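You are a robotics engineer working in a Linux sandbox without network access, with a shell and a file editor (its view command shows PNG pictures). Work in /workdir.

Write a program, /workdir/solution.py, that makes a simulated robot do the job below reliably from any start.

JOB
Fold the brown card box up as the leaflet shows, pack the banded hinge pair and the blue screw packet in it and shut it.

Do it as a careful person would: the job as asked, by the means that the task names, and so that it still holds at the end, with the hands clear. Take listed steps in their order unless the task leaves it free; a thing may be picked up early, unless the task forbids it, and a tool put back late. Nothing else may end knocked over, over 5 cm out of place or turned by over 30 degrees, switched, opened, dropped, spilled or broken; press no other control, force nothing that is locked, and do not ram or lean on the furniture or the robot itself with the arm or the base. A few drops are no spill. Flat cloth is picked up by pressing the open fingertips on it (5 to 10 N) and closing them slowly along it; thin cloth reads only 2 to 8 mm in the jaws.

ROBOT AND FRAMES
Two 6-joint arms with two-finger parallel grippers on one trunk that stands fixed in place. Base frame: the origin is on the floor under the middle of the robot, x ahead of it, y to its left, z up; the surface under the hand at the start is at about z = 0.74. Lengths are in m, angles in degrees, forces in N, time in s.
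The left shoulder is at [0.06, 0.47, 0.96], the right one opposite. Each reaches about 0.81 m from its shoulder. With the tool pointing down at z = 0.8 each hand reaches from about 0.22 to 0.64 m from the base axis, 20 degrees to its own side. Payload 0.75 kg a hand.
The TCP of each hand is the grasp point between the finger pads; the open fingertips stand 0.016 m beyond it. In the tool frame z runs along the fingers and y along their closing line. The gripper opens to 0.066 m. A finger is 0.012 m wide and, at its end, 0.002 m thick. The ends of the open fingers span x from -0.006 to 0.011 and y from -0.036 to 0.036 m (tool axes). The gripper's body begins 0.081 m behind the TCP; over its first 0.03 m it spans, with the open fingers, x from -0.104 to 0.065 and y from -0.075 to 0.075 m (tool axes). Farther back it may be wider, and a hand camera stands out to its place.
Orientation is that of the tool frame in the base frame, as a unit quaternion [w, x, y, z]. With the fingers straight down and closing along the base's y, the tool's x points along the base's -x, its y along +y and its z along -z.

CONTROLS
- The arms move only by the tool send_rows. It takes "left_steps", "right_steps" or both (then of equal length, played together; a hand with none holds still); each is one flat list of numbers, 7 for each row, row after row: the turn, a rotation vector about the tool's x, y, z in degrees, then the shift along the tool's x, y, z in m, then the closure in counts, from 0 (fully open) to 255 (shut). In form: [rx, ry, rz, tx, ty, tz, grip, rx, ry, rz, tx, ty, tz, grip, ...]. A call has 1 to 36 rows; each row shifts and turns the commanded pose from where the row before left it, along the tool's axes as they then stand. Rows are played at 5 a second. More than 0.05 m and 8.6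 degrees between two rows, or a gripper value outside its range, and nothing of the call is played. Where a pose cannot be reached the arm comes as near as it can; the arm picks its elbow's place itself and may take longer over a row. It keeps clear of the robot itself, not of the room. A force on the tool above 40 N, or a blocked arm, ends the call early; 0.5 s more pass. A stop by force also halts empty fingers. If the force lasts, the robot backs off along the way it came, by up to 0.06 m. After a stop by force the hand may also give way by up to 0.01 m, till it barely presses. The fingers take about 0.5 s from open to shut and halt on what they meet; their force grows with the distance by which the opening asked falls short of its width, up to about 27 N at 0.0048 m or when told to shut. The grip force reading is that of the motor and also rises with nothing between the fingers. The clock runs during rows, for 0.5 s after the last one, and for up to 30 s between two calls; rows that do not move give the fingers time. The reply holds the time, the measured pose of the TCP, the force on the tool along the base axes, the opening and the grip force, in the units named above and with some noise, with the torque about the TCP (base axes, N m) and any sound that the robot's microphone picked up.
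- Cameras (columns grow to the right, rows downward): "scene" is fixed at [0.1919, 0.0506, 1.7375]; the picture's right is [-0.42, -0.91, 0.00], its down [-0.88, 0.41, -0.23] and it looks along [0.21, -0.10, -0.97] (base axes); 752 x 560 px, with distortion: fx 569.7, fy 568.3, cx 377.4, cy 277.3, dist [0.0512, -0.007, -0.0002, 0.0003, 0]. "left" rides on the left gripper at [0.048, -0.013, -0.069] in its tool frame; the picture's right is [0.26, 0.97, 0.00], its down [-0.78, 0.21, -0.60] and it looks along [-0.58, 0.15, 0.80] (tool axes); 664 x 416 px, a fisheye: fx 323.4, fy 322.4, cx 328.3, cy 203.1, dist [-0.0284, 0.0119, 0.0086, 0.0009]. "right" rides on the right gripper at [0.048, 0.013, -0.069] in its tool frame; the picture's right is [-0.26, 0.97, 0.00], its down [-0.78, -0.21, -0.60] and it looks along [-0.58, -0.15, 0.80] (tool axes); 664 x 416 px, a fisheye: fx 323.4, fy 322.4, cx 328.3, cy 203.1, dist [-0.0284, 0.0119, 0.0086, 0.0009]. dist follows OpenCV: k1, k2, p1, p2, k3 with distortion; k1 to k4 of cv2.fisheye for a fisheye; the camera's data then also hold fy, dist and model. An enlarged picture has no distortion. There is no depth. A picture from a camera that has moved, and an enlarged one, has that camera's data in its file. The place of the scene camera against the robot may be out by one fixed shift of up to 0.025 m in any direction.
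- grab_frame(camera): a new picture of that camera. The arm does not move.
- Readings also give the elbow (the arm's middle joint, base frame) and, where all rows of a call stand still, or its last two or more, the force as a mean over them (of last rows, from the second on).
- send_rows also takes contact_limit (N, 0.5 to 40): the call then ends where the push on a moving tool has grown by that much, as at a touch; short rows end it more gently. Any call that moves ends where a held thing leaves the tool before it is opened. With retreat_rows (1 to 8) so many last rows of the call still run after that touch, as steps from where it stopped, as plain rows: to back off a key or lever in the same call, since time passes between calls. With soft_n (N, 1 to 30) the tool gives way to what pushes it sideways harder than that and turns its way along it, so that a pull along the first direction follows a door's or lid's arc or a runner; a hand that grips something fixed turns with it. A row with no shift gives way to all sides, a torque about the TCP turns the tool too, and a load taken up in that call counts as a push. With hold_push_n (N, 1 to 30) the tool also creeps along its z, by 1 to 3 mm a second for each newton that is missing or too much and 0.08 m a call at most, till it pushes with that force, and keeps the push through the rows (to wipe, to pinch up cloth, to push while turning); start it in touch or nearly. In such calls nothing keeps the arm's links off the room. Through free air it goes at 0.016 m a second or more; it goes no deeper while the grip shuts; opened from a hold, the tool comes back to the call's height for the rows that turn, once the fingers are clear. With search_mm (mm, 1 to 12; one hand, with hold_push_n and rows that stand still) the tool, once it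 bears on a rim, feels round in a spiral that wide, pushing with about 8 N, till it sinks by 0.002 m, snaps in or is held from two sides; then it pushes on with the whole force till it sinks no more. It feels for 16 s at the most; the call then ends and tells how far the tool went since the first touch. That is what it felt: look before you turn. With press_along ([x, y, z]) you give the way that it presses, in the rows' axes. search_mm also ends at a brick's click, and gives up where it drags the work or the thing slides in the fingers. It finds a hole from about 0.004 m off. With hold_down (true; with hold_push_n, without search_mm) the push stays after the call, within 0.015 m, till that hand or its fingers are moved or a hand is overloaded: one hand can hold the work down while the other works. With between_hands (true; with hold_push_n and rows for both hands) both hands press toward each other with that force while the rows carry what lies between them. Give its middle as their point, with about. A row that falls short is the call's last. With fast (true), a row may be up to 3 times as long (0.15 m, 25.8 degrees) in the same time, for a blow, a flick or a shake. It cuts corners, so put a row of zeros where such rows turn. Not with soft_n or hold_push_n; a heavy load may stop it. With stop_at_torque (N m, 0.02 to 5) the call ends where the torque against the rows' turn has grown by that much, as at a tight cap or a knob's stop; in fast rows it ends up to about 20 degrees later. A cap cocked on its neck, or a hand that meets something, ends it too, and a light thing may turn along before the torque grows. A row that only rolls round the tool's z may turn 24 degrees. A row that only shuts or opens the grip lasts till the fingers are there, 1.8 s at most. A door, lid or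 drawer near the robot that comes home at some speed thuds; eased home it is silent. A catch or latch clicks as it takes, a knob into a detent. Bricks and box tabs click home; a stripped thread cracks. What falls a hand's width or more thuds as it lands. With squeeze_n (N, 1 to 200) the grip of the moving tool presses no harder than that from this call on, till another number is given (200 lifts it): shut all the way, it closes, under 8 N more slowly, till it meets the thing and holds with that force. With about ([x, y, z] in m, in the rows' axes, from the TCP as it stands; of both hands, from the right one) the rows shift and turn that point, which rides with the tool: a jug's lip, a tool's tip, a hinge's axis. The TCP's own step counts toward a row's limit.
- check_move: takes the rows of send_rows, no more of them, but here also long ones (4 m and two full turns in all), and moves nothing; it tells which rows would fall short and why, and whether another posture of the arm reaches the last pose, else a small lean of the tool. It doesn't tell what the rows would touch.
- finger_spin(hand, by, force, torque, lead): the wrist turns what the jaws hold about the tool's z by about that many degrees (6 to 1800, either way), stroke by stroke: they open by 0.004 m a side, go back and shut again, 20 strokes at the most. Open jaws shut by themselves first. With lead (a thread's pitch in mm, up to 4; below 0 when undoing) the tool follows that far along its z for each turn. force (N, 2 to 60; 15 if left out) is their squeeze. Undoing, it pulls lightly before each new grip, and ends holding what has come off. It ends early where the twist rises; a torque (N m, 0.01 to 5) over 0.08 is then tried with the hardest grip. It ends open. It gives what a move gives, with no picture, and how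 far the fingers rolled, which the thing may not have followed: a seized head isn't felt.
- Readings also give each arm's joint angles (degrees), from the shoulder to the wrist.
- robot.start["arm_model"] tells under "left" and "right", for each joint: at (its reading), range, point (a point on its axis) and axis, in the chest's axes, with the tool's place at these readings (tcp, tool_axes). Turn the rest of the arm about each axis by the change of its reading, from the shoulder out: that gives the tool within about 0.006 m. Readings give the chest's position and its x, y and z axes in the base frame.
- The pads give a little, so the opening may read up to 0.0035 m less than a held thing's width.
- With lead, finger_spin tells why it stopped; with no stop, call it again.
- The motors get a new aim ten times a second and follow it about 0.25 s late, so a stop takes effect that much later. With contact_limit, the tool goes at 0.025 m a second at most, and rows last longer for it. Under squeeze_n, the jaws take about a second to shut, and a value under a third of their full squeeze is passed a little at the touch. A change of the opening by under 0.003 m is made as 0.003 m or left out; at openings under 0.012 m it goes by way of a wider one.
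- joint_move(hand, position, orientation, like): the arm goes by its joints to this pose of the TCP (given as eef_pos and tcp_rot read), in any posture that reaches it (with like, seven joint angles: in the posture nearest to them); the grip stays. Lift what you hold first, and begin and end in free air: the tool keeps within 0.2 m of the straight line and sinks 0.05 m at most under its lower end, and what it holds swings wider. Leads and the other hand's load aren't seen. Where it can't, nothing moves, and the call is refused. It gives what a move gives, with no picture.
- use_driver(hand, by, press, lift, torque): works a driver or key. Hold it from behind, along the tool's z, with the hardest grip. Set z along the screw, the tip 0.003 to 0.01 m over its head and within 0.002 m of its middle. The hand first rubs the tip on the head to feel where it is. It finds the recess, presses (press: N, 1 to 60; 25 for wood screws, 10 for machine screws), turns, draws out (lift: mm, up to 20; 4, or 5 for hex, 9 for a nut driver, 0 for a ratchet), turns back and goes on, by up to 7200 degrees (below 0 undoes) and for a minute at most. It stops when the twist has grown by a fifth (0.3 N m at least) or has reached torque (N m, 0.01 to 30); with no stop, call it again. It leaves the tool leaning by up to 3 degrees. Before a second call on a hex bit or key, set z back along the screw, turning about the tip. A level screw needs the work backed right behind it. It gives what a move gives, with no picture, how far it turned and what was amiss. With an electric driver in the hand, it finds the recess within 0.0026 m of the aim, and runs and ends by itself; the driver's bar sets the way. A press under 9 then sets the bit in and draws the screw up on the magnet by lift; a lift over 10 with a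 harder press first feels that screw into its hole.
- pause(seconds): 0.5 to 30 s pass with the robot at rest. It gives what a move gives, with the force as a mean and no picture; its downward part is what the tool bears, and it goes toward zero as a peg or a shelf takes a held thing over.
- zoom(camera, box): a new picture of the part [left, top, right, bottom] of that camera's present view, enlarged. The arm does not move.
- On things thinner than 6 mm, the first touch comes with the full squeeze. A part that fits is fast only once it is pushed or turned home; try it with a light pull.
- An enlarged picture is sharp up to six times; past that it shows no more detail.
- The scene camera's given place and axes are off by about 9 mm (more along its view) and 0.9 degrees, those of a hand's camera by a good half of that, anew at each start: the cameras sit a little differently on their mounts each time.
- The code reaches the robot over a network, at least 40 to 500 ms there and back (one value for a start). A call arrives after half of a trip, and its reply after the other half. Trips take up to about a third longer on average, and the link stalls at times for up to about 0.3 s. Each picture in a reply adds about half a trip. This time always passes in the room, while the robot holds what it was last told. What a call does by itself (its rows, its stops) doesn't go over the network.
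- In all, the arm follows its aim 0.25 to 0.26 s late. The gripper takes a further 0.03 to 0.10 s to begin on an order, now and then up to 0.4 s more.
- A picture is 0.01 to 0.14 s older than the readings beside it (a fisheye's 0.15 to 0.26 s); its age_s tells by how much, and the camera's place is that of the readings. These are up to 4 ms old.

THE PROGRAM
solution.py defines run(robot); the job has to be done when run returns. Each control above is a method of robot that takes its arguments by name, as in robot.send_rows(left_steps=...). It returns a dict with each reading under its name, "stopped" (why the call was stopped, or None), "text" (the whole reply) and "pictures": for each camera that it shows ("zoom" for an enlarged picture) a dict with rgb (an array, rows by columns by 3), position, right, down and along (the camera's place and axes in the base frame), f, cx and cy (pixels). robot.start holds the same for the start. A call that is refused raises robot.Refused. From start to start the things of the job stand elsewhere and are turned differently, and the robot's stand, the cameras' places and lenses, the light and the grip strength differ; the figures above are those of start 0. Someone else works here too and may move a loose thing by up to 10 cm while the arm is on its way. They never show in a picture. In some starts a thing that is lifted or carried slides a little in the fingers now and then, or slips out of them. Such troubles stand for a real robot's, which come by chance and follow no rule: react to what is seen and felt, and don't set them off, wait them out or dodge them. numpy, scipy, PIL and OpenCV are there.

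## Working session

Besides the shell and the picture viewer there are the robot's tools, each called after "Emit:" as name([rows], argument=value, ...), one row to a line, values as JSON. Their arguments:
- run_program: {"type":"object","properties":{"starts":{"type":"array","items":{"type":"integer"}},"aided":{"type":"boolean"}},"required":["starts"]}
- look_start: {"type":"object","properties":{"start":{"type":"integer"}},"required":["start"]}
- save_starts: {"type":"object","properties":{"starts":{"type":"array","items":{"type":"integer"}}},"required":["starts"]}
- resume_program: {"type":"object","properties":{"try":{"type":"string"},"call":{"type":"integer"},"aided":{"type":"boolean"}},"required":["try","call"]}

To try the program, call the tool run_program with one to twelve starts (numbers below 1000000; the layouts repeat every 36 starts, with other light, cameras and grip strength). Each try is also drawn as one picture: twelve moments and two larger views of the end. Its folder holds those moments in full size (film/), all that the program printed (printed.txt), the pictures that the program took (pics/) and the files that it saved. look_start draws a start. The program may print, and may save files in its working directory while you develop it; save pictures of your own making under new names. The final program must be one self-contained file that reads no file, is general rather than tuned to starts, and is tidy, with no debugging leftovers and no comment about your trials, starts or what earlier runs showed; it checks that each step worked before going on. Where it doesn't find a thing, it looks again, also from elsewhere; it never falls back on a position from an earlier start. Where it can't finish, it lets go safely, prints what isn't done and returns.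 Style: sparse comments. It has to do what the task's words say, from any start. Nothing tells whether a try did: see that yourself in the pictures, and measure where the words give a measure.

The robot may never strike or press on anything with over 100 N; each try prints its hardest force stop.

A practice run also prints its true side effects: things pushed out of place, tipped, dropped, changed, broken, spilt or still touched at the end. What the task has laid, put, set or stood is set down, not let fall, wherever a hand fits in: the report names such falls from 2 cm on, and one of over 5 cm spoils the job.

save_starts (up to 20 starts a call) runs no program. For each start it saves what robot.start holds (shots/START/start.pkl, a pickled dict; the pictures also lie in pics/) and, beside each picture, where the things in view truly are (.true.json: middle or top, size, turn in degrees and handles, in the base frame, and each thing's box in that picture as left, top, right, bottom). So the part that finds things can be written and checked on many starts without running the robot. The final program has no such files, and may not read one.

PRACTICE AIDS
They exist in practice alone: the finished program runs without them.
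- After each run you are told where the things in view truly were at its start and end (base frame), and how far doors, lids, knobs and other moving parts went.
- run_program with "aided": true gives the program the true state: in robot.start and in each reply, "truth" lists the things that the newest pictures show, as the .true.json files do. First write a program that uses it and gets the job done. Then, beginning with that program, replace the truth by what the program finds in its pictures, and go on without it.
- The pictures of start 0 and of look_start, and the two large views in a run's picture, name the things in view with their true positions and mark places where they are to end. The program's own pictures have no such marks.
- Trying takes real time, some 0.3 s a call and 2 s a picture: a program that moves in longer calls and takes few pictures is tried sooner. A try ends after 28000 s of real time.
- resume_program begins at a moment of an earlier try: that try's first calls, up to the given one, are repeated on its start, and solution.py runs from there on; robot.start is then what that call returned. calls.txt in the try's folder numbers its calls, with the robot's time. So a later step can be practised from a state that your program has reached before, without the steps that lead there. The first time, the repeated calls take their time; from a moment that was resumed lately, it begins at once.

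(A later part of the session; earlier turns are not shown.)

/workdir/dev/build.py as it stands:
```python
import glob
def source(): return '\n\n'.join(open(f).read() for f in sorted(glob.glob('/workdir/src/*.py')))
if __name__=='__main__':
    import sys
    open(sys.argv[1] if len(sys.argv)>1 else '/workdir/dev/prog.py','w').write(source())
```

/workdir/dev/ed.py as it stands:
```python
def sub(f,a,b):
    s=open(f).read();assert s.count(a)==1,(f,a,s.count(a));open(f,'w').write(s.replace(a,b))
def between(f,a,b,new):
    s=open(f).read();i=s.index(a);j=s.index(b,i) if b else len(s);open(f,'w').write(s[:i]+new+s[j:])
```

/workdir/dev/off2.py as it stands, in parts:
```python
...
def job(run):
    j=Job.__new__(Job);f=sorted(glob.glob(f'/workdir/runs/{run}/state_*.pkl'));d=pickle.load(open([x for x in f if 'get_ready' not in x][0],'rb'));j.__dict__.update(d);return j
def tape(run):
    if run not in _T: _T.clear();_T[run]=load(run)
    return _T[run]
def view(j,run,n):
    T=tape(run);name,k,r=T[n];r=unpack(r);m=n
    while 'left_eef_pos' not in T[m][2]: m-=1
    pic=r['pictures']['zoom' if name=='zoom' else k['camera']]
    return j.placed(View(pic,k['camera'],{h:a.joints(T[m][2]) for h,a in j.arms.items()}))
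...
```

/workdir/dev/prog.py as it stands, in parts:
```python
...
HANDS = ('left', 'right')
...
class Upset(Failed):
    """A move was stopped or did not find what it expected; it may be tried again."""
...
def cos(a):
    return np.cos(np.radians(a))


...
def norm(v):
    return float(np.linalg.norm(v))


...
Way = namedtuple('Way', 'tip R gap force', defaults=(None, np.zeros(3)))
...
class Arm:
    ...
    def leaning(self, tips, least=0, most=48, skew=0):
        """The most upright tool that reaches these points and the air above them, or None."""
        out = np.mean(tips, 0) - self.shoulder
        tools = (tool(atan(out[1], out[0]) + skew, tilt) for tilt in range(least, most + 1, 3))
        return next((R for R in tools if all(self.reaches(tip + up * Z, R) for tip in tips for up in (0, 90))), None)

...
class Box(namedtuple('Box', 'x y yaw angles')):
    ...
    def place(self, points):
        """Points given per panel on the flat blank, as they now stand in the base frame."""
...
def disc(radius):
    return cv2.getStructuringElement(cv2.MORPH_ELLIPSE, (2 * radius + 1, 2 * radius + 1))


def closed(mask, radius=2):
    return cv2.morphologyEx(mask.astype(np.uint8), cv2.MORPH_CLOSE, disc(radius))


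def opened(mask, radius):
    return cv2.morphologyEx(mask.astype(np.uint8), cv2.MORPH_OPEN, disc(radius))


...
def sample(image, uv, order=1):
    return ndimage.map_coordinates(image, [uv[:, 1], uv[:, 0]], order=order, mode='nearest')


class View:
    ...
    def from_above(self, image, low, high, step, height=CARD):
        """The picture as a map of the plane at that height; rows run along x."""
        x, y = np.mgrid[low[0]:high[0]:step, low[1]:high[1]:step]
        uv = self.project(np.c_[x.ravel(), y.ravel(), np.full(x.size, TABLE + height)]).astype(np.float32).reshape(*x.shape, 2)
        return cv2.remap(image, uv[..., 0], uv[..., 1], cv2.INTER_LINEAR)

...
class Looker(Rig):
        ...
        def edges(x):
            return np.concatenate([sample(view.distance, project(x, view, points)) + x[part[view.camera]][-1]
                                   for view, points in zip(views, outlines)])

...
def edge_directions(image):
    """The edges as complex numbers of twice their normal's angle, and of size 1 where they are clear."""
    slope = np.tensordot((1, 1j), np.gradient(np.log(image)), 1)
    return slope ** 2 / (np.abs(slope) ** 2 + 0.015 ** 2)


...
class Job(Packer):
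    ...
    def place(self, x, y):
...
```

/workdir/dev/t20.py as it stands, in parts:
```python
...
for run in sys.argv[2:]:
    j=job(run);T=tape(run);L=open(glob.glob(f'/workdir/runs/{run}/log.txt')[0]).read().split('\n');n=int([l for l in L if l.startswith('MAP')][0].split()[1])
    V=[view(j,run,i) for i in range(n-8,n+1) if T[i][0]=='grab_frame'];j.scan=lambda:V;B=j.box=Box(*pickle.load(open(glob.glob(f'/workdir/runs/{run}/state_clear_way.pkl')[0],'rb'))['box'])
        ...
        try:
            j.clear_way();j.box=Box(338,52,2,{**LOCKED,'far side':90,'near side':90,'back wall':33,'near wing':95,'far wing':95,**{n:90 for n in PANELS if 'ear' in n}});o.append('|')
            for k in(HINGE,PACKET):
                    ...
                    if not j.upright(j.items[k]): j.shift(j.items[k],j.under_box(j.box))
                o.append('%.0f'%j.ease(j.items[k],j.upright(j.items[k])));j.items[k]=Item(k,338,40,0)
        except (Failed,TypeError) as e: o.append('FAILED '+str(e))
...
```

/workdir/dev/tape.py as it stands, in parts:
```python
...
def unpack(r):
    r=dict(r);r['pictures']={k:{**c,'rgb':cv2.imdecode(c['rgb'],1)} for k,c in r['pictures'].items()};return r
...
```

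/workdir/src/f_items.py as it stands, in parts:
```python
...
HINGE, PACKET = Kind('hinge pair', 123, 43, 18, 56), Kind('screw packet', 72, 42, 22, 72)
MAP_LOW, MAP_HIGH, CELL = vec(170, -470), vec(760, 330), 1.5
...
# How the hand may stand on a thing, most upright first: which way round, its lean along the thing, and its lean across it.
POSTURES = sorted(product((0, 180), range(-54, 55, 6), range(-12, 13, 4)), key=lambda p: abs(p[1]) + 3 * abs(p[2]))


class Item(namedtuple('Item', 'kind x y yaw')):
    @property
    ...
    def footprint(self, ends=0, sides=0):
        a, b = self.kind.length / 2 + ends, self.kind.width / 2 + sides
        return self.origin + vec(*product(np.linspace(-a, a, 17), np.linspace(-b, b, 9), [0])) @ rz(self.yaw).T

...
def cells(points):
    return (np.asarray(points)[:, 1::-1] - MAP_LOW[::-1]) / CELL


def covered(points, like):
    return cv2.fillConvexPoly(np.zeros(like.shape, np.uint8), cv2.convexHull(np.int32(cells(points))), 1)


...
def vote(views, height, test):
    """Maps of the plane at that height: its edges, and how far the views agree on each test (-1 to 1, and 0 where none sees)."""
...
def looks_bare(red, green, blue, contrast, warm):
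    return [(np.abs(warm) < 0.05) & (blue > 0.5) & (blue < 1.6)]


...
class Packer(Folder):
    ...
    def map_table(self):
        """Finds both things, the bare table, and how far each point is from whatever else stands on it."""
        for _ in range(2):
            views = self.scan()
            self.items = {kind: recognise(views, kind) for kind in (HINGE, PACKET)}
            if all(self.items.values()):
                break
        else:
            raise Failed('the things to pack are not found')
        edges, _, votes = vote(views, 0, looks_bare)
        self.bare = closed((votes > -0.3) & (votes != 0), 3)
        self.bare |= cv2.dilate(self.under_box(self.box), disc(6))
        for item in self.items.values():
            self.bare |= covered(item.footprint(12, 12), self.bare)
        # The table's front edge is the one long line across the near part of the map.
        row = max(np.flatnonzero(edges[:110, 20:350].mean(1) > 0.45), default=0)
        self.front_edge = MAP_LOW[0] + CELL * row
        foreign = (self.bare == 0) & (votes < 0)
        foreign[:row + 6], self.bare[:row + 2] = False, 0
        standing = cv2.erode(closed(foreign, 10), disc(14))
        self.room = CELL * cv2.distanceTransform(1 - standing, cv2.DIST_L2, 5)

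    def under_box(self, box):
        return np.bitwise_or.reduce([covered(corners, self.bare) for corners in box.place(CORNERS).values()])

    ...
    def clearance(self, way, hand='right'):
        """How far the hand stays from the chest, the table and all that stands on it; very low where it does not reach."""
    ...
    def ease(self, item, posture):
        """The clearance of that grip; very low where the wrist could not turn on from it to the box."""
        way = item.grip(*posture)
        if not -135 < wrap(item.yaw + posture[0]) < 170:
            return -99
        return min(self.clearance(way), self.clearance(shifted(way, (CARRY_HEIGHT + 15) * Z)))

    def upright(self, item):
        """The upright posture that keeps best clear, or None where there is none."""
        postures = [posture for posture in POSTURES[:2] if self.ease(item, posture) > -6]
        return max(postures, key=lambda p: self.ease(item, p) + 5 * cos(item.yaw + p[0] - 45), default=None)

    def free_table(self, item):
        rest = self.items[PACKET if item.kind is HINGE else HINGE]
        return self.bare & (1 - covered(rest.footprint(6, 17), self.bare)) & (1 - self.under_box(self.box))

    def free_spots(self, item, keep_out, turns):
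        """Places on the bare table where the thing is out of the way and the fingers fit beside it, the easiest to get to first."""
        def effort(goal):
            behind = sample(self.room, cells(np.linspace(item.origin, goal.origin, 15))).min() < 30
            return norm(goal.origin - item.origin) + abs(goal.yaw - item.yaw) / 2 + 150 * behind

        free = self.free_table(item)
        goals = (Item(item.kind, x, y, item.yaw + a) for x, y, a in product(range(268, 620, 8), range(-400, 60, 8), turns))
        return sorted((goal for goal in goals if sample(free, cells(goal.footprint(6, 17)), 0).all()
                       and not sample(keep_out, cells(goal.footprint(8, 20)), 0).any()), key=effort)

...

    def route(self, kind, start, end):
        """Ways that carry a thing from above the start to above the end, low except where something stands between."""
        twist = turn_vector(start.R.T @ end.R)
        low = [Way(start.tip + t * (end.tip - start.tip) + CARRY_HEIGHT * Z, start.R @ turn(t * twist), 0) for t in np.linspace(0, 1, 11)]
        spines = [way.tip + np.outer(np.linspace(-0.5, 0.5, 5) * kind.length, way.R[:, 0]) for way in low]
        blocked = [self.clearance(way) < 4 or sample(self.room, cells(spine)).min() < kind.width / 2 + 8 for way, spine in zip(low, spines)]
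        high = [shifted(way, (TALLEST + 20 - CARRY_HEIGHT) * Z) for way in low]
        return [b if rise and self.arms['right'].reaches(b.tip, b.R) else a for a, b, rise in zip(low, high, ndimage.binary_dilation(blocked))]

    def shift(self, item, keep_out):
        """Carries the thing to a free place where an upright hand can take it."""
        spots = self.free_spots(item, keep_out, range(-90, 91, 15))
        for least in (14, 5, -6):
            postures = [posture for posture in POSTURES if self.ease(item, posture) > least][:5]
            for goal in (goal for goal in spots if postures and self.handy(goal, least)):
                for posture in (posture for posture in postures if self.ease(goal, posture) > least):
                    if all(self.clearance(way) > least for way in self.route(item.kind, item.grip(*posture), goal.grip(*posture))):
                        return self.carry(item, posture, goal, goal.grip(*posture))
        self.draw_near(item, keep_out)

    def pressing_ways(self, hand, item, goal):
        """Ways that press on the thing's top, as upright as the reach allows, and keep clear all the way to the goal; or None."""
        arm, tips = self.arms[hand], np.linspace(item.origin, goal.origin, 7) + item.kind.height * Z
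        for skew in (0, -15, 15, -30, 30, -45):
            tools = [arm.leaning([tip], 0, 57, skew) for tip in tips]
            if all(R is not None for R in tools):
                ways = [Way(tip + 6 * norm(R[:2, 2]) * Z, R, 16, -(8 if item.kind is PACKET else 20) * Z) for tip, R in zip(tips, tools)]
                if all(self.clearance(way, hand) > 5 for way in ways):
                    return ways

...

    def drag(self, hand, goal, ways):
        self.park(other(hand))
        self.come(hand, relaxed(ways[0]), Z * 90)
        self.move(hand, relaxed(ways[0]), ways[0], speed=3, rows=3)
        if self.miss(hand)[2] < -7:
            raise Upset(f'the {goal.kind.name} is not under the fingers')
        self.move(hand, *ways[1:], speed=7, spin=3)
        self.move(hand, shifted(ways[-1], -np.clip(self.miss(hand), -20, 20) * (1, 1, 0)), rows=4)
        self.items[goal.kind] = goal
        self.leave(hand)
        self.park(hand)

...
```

```bash
cd /workdir; grep -n "thud\|heard" runs/059_start87/log.txt | cut -c1-160; sed -n '/## clear_way/,/## raise_sides/p' runs/059_start87/log.txt | cut -c1-110 | tail -32; cd dev; cat > t50.py <<'E'
from off2 import *
run=sys.argv[1];T=tape(run);ims=[]
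for n in map(int,sys.argv[2:]):
    r=unpack(T[n][2]);p=r['pictures'].get('scene' if n==0 else '') or list(r['pictures'].values())[0];ims.append(cv2.resize(p['rgb'],(664,int(664*p['rgb'].shape[0]/p['rgb'].shape[1]))));ims[-1]=np.vstack([ims[-1],np.zeros((500-len(ims[-1]),664,3),np.uint8)])
ims+=[ims[0]*0]*2
cv2.imwrite('/tmp/a.png',np.vstack([np.hstack(ims[i:i+3]) for i in range(0,len(ims)-2,3)])[...,::-1])
E
python t50.py 059_start87 0 55 56 73 88 89
```

```text
305:373 lock_front/mo |r e[1,4,6] F[0,1,0] w9/23 wt82 iw99 @343,140,-0.9 !heard: click, click
59 pick/st |r e[-1,-2,-1] F[-4,-6,0] w66/0 |l e[1,-1,3] F[3,1,1] w66/0 @374,244,-3.0
61 pick/mo |r e[1,1,0] F[1,2,1] w66/0 @374,244,-3.0
62 pick/mo |r e[-2,0,-1] F[0,-1,1] w66/0 @374,244,-3.0
63 pick/mo |r e[-2,0,-2] F[0,-1,8] w43/33 @374,244,-3.0
PICK moved [0. 0.] off [ 3.6 -1.7] w43
64 carry/mo |r e[-4,-2,-9] F[0,-1,-6] w43/32 @374,244,-3.0
65 carry/mo |r e[0,2,2] F[4,3,-3] w43/33 @374,244,-3.0
66 carry/mo |r e[1,1,2] F[1,1,0] w43/33 @374,244,-3.0
67 carry/mo |r e[-1,1,1] F[1,1,-1] w43/33 @374,244,-3.0
68 carry/mo |r e[-2,0,-1] F[0,0,3] w43/33 @374,244,-3.0
69 carry/mo |r e[-2,-1,-1] F[0,0,2] w54/0 @374,244,-3.0
70 carry/mo |r e[-1,0,-1] F[0,-1,-4] w54/0 @374,244,-3.0
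71 find/st |r e[0,0,0] F[4,3,-1] w66/0 @374,244,-3.0
FIND 72 hinge [ 317. -320.   24.] [9. 5.] 1 z749 tilt0
73 find/st |r e[1,1,1] F[-6,-7,-2] w66/0 @374,244,-3.0
FIND 74 screw [567.5 -20.   42. ] [6.5 8. ] 0 z751 tilt0
CARRY (0, -30, 0) to [ 372 -400  -48] clear 24 from 24
75 pick/st |r e[-1,-1,-8] F[-1,-1,1] w66/0 |l e[0,-1,0] F[0,0,2] w66/0 @374,244,-3.0
77 pick/mo |r e[0,0,-7] F[-5,-4,1] w66/0 @374,244,-3.0
78 pick/mo |r e[1,-1,0] F[-6,-5,1] w66/0 @374,244,-3.0
79 pick/mo |r e[1,-1,1] F[-6,-4,1] w40/33 @374,244,-3.0
PICK moved [3.  1.5] off [9.1 1.1] w40
80 carry/mo |r e[-2,-1,-4] F[-2,0,-3] w40/32 @374,244,-3.0
82 carry/mo |r e[1,2,2] F[0,1,1] w40/33 @374,244,-3.0
83 carry/mo |r e[0,0,0] F[1,1,1] w40/33 @374,244,-3.0
84 carry/mo |r e[-2,-3,-1] F[-2,-2,2] w40/33 @374,244,-3.0
85 carry/mo |r e[0,0,0] F[-5,-3,8] w40/33 @374,244,-3.0
86 carry/mo |r e[1,1,0] F[-1,-2,2] w51/0 @374,244,-3.0
87 carry/mo |r e[-1,1,-2] F[0,0,-4] w51/0 @374,244,-3.0
88 find/st |r e[-1,0,-1] F[4,1,0] w66/0 @374,244,-3.0
FIND 89 screw [ 368. -389.  132.] [7. 9.] 2 z751 tilt0
## raise_sides 89 t265Traceback (most recent call last):
  File "/workdir/dev/t50.py", line 4, in <module>
    r=unpack(T[n][2]);p=r['pictures'].get('scene' if n==0 else '') or list(r['pictures'].values())[0];ims.append(cv2.resize(p['rgb'],(664,int(664*p['rgb'].shape[0]/p['rgb'].shape[1]))));ims[-1]=np.vstack([ims[-1],np.zeros((500-len(ims[-1]),664,3),np.uint8)])
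                                                                      ~~~~~~~~~~~~~~~~~~~~~~~~~~~~^^^
IndexError: list index out of range
```

```bash
cd /workdir/dev; grep -n frame ../runs/059_start87/calls.txt | sed -n '18,34p' | tr '\n' ';'; grep "^MAP" ../runs/059_start87/log.txt; python t50.py 059_start87 49 50 52 55 72 89; ls ../runs/059_start87/film
```

```text
43:43 135.5 s grab_frame;45:45 139.1 s grab_frame;49:49 154.1 s grab_frame;50:50 154.8 s grab_frame;52:52 160.5 s grab_frame;53:53 161.2 s grab_frame;55:55 165.2 s grab_frame;56:56 165.9 s grab_frame;58:58 171.8 s grab_frame;60:60 178.6 s grab_frame;72:72 212.0 s grab_frame;74:74 218.9 s grab_frame;76:76 227.8 s grab_frame;89:89 265.5 s grab_frame;98:98 288.5 s grab_frame;99:99 289.2 s grab_frame;114:114 323.7 s grab_frame;MAP 56 hinge [348.5  10.   24. ] [4.5 7. ] 1 z749 tilt0
MAP 56 screw [566.  -18.5  42. ] [5.  9.5] 0 z751 tilt0
00_0s.png
01_55s.png
02_99s.png
03_166s.png
04_280s.png
05_430s.png
06_629s.png
07_898s.png
08_1112s.png
09_1372s.png
10_1603s.png
11_1957s.png
```

View /tmp/a.png

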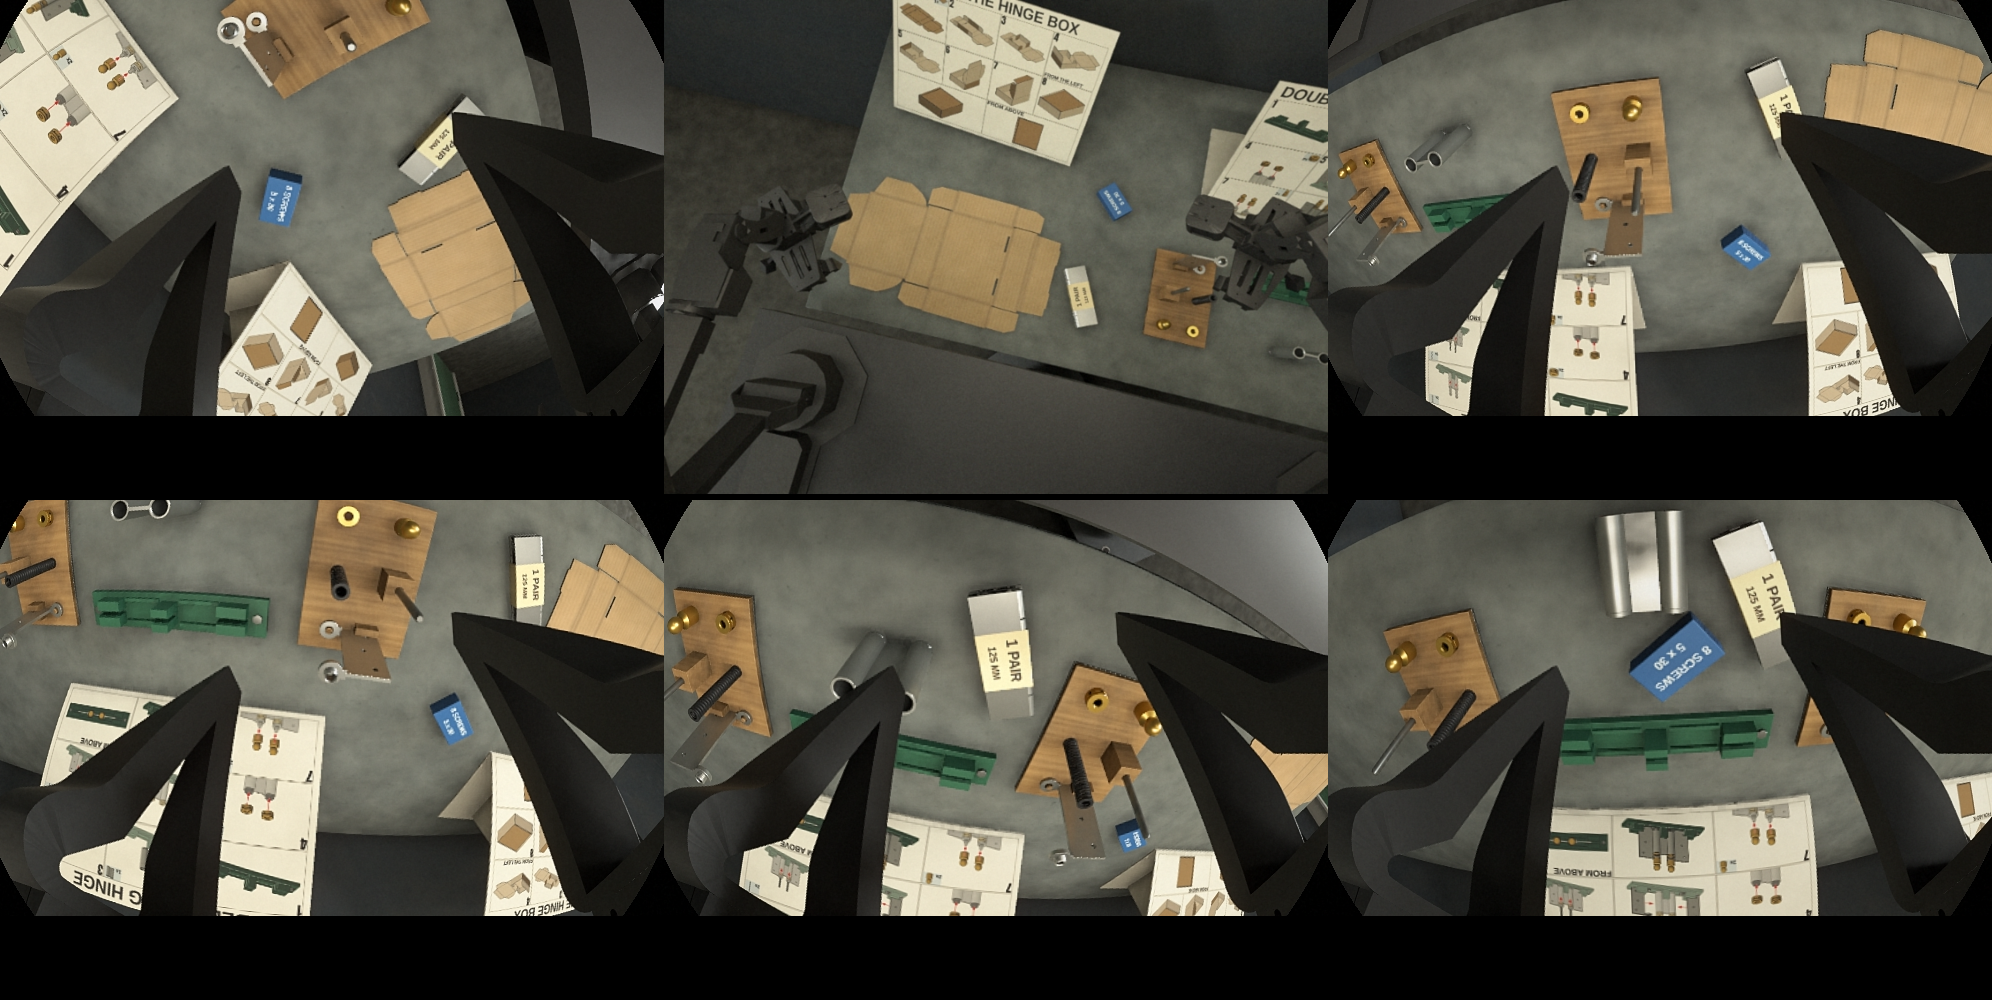

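```bash
cd /workdir/dev; cat > t51.py <<'E'
from off2 import *
D=[]
for run in sys.argv[1:]:
    j=job(run);T=tape(run);L=open(glob.glob(f'/workdir/runs/{run}/log.txt')[0]).read().split('\n');n=int([l for l in L if l.startswith('MAP')][0].split()[1])
    V=[view(j,run,i) for i in range(n-8,n+1) if T[i][0]=='grab_frame']
    t=0;c=0;ims=[]
    for v in V:
        rgb,k=(v.from_above(im,MAP_LOW,MAP_HIGH,CELL,0) for im in (v.rgb+np.float32(1),v.known))
        e=np.abs(edge_directions(np.maximum(rgb[...,1],1)));k=cv2.erode(k,disc(2));t=t+k*closed((e>.8)&(k>0),8);c=c+k
        ims.append(np.uint8(np.clip(rgb*k[...,None]*1.3,0,255))[::-1,::-1,::-1])
    m=t/np.maximum(c,1);im=np.uint8(np.dstack([m*255,(m>.5)*255,(c==0)*200]))[::-1,::-1]
    D.append(np.hstack([x[:,220:] for x in(ims[0],ims[2],ims[4],ims[1],ims[3],im)]))
cv2.imwrite('/tmp/a.png',np.vstack(D))
E
python t51.py 059_start87 059_start83 059_start17
```

```text
(no output)
```

View /tmp/a.png

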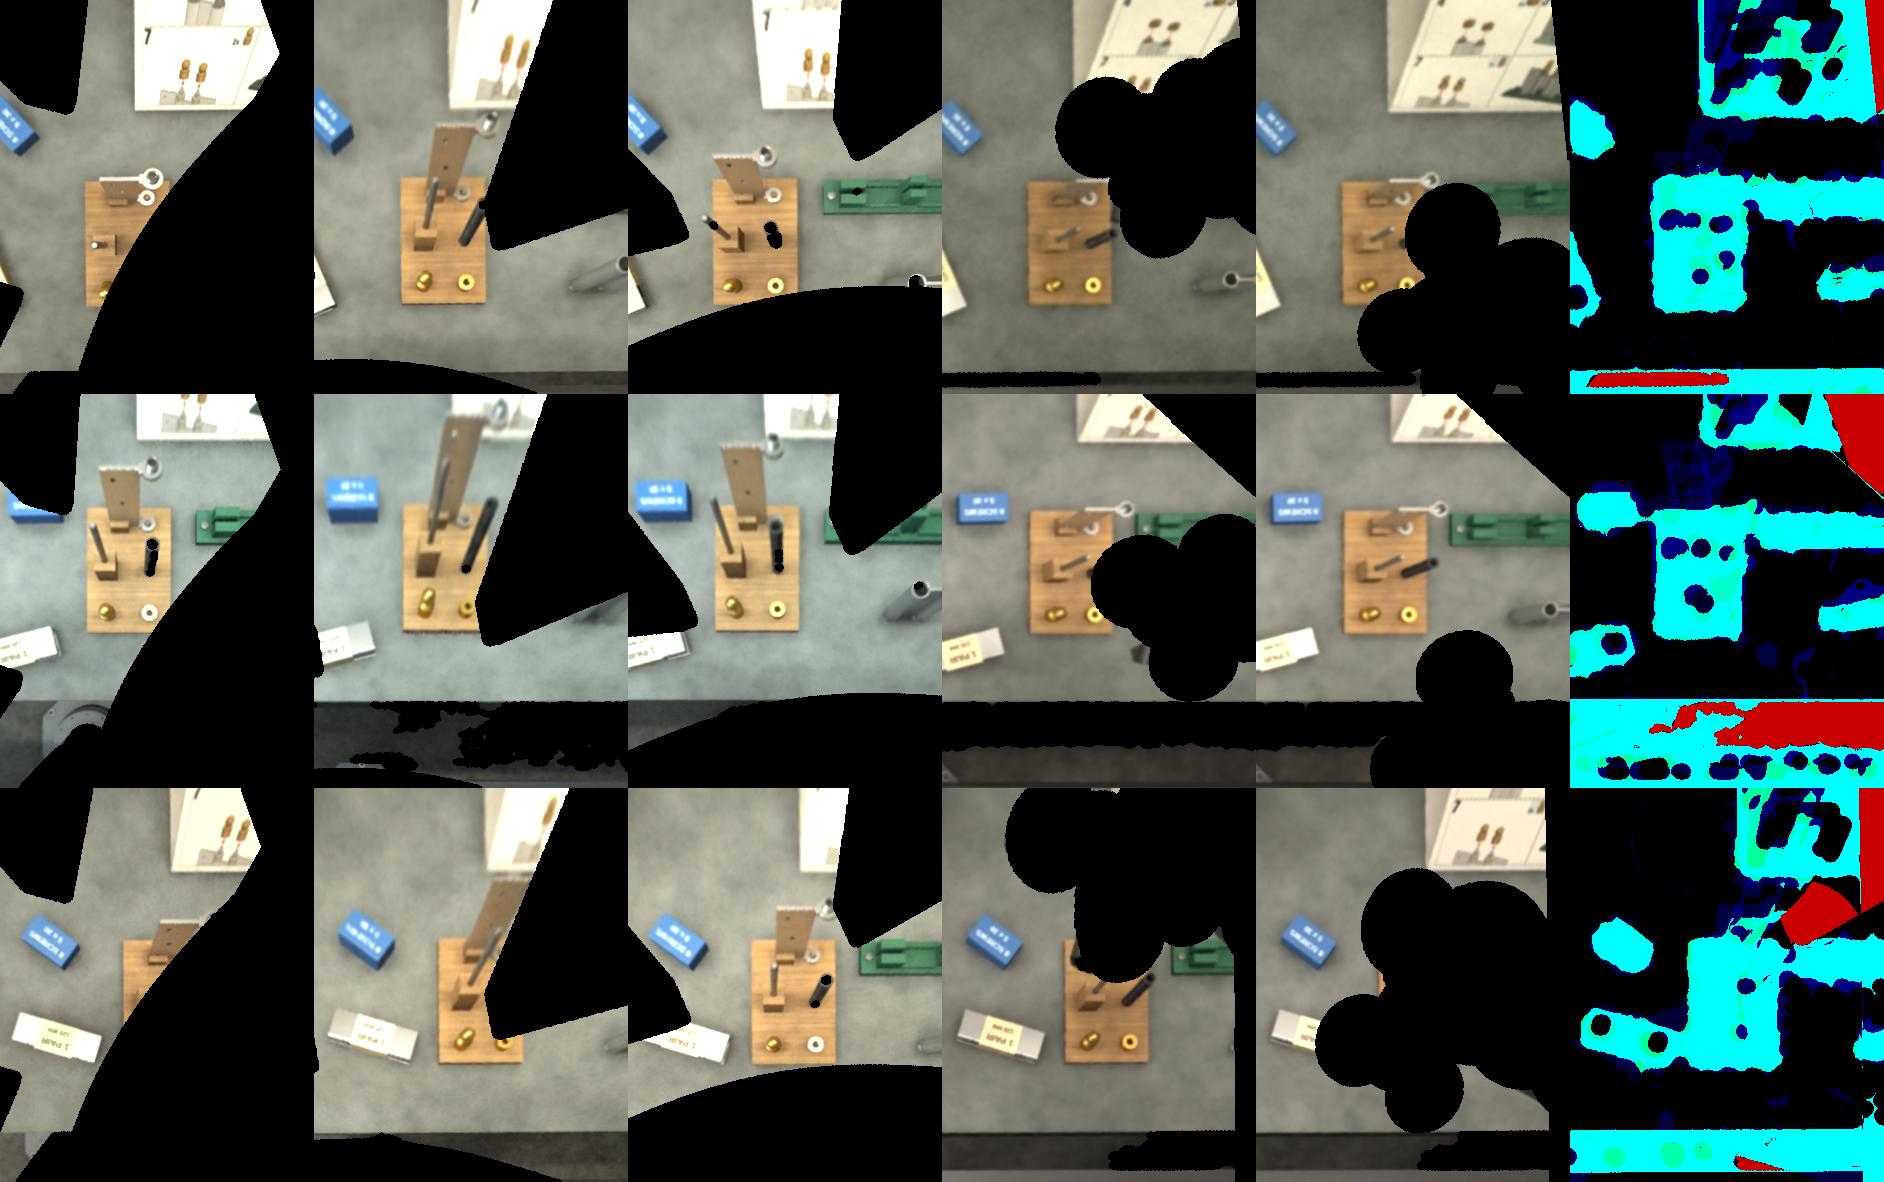

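```bash
cd /workdir; python - <<'E'
import sys;sys.path.insert(0,'dev')
from ed import *
f='src/f_items.py'
sub(f,"""    return [(np.abs(warm) < 0.05) & (blue > 0.5) & (blue < 1.6)]
""",'''    """Grey like the table, and smooth like it."""
    return (np.abs(warm) < 0.05) & (blue > 0.5) & (blue < 1.6), closed(np.abs(edge_directions(green)) > 0.8, 8) == 0
''')
between(f,"        edges, _, votes = vote","    def under_box",'''        edges, _, grey, smooth = vote(views, 0, looks_bare)
        # The table's front edge is the one long line across the near part of the map.
        row = max(np.flatnonzero(edges[:110, 20:350].mean(1) > 0.45), default=0)
        self.front_edge = MAP_LOW[0] + CELL * row
        self.bare = closed((grey > -0.3) & (grey != 0), 3)
        ours = cv2.dilate(self.under_box(self.box), disc(6))
        for item in self.items.values():
            ours |= covered(item.footprint(12, 12), ours)
        ours[:row + 6] = 1
        coloured, steel = closed((self.bare == 0) & (grey < 0) & (ours == 0), 10), opened((grey > 0) & (smooth < 0) & (ours == 0), 7)
        self.bare = (self.bare | ours) & (1 - steel)
        self.bare[:row + 2] = 0
        self.room = CELL * cv2.distanceTransform(1 - (cv2.erode(coloured, disc(14)) | cv2.erode(steel, disc(4))), cv2.DIST_L2, 5)

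''')
sub(f,"""key=lambda p: abs(p[1]) + 3 * abs(p[2]))
""","""key=lambda p: abs(p[1]) + 3 * abs(p[2]))
# The jaws set a thing straight across, but not along: only from these postures can it be laid flat into the box.
UPRIGHT = [posture for posture in POSTURES if not posture[1]]
""")
sub(f,'''        postures = [posture for posture in POSTURES[:2] if self.ease(item, posture) > -6]
        return max(postures, key=lambda p: self.ease(item, p) + 5 * cos(item.yaw + p[0] - 45), default=None)
''','''        postures = [posture for posture in UPRIGHT if self.ease(item, posture) > -6]
        return max(postures, key=lambda p: min(self.ease(item, p), 20) - abs(p[2]) + 3 * cos(item.yaw + p[0] - 45), default=None)
''')
between(f,"    def free_spots(","    def route",'''    def free_spots(self, item, keep_out, yaws):
        """Places on the bare table where the thing is out of the way and the fingers fit beside it, the easiest to get to first."""
        def fits(goal):
            body, fingers = goal.footprint(6, 6), goal.footprint(14 - goal.kind.length / 2, 19)
            return sample(free, cells(np.vstack([body, fingers])), 0).all()

        def effort(goal):
            behind = sample(self.room, cells(np.linspace(item.origin, goal.origin, 15))).min() < 30
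            return norm(goal.origin - item.origin) + abs(goal.yaw - item.yaw) / 2 + 150 * behind

        free = self.free_table(item) & (1 - cv2.dilate(keep_out, disc(2)))
        places = [(x, y) for x, y in product(range(268, 620, 8), range(-360, 60, 6)) if sample(free, cells([(x, y)]), 0)]
        return sorted(filter(fits, (Item(item.kind, *place, yaw) for place, yaw in product(places, yaws))), key=effort)

    def handy(self, item, least, postures=UPRIGHT):
        """Whether the thing could be gripped there, with reach to spare."""
        farther = item._replace(x=item.x + 9, y=item.y + 9)
        return any(self.ease(item, posture) > least and self.ease(farther, posture) > -99 for posture in postures)

''')
sub(f,"self.free_spots(item, keep_out, range(-90, 91, 15))","self.free_spots(item, keep_out, 15 * (round(item.yaw / 15) + np.arange(-6, 7)))")
between(f,"    def pressing_ways(","    def drag",'''    def pressing_ways(self, hand, item, goal, least):
        """Ways that press on the thing's top, as upright as the reach allows, and keep clear all the way to the goal; or None."""
        arm, tips = self.arms[hand], np.linspace(item.origin, goal.origin, 7) + item.kind.height * Z
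        for skew in (0, -15, 15, -30, 30, -45):
            tools = [arm.leaning([tip], 0, 57, skew) for tip in tips]
            if all(R is not None for R in tools):
                ways = [Way(tip + 6 * norm(R[:2, 2]) * Z, R, 16, -(8 if item.kind is PACKET else 20) * Z) for tip, R in zip(tips, tools)]
                if all(self.clearance(way, hand) > least for way in ways):
                    return ways

    def draw_near(self, item, keep_out):
        """Where no grip will do, a hand presses on the thing and draws it to a better place."""
        goals = [self.free_spots(item, taken, [item.yaw]) for taken in (keep_out, self.under_box(self.box))]
        free = self.free_table(item)
        for least, spots, postures, hand in product((5, -8), goals, (UPRIGHT, POSTURES[:50]), HANDS[::-1]):
            for goal in spots if self.pressing_ways(hand, item, item, least) else []:
                line = cells(np.linspace(item.footprint(), goal.footprint(), 12).reshape(-1, 3))
                if norm(goal.origin - item.origin) > 25 and np.mean(sample(free, line, 0)) > 0.98 and self.handy(goal, least + 3, postures):
                    ways = self.pressing_ways(hand, item, goal, least)
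                    if ways:
                        return self.drag(hand, goal, ways)
        raise Upset(f'there is no way to move the {item.kind.name}')

''')
E
python dev/build.py; cd dev; export OMP_NUM_THREADS=1 OPENBLAS_NUM_THREADS=1; sed -i "s/j.box=Box(338,52,2,/j.box=Box(338+max(j.front_edge-269,0)*.6,46-max(j.front_edge-269,0)*.8,2,/; s/o.append('%.0f'%j.ease(j.items\[k\],j.upright(j.items\[k\])))/p=j.upright(j.items[k]);o.append('%.0f\/%d'%(j.ease(j.items[k],p),p[2]))/" t20.py;  (timeout 570 python t20.py 1 058_start67 058_start51 058_start47 059_start83 059_start87 059_start103 053_start27 057_start11 058_start45 058_start48 058_start49 058_start71 > /tmp/o1; cp /tmp/a.png /tmp/b.png; wait); cat /tmp/o1 | cut -c1-330
```

```text
058_start67 170.0
   h[513 -83  54](0, -6, 0)>[ 516 -108   60] c35/29 h75 s[380 -57 100](0, 18, 0)>[268 -84  90] c9/25 h159 h[ 516 -108   60](180, 0, 0)>[ 516 -108   60] c19/19 h75 h[ 516 -108   60](180, 0, 0)>[ 516 -108   60] c19/19 h75 h[ 516 -108   60](180, 0, 0)>[ 516 -108   60] c19/19 h75 h[ 516 -108   60](180, 0, 0)>[ 516 -108   60] c19/19 
058_start51 203.0
   h[347   8  24](0, -12, 0)>[292 -84   0] c34/24 h76 s[564 -20  42](0, -30, 0)>[ 268 -276   90] c24/22 h160 | 11/-8 13/0 15s
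058_start47 302.0
   h[372 -24 104](0, 0, 0)>[ 356 -120  105] c35/19 h75 | 19/0 DRAG right[585 -57]>[500 -60  92] z-0.9 c6/8 13/-8 6s
059_start83 302.0
   h[374 -26 104](0, 6, 0)>[ 364 -114   90] c35/19 h75 | 8/0 DRAG right[585 -57]>[500 -60  92] z-0.7 c10/9 12/-8 6s
059_start87 206.0
   h[348  10  24](0, -6, 0)>[292 -84   0] c35/14 h75 s[566 -18  42](0, -30, 0)>[ 268 -276   90] c24/20 h160 | 11/-8 12/0 19s
059_start103 170.0
   h[515 -84  54](0, -6, 0)>[ 516 -108   60] c35/30 h75 s[380 -59  98](0, 18, -4)>[276 -90  30] c10/11 h161 h[ 516 -108   60](180, 0, 0)>[ 516 -108   60] c21/21 h75 h[ 516 -108   60](180, 0, 0)>[ 516 -108   60] c21/21 h75 h[ 516 -108   60](180, 0, 0)>[ 516 -108   60] c21/21 h75 h[ 516 -108   60](180, 0, 0)>[ 516 -108   60] c21/2
053_start27 204.5
   h[360 -12 120](180, 0, 0)>[284 -84 180] c35/14 h75 s[513 -74  28](0, -6, 4)>[ 556 -126  -30] c22/16 h77 | 19/4 22/8 7s
057_start11 300.5
   h[372 -26 106](180, 0, 0)>[372 -84 180] c22/23 h75 | 7/-4 DRAG right[585 -57]>[500 -60  92] z-0.9 c6/8 13/-8 6s
058_start45 195.5
   | 16/0 DRAG right[624 -74]>[ 564 -120  146] z-0.9 c40/39 39/-12 4s
058_start48 243.5
   | 25/0 DRAG left[602  34]>[508 -66  88] z-0.8 c35/16 31/-12 5s
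058_start49 251.0
   s[329 -45 156](0, 0, 0)>[332 -90 150] c35/35 h75 | 38/-8 26/0 3s
058_start71 243.5
   h[324 -36  76](0, 0, 0)>[ 324 -120   75] c35/35 h75 s[542 -44 100](0, -12, -12)>[492 -90 105] c38/16 h82 | 35/0 35/0 5s/workdir/dev/prog.py:1145: RuntimeWarning: divide by zero encountered in log
  slope = np.tensordot((1, 1j), np.gradient(np.log(image)), 1)
numpy/lib/_function_base_impl.py:1305: RuntimeWarning: invalid value encountered in subtract
  out[tuple(slice1)] = (f[tuple(slice4)] - f[tuple(slice2)]) / (2. * ax_dx)
numpy/lib/_function_base_impl.py:1327: RuntimeWarning: invalid value encountered in subtract
  out[tuple(slice1)] = (f[tuple(slice2)] - f[tuple(slice3)]) / dx_0
numpy/lib/_function_base_impl.py:1334: RuntimeWarning: invalid value encountered in subtract
  out[tuple(slice1)] = (f[tuple(slice2)] - f[tuple(slice3)]) / dx_n
numpy/_core/numeric.py:1211: RuntimeWarning: invalid value encountered in dot
  res = dot(at, bt)
/workdir/dev/prog.py:1146: RuntimeWarning: invalid value encountered in divide
  return slope ** 2 / (np.abs(slope) ** 2 + 0.015 ** 2)
```

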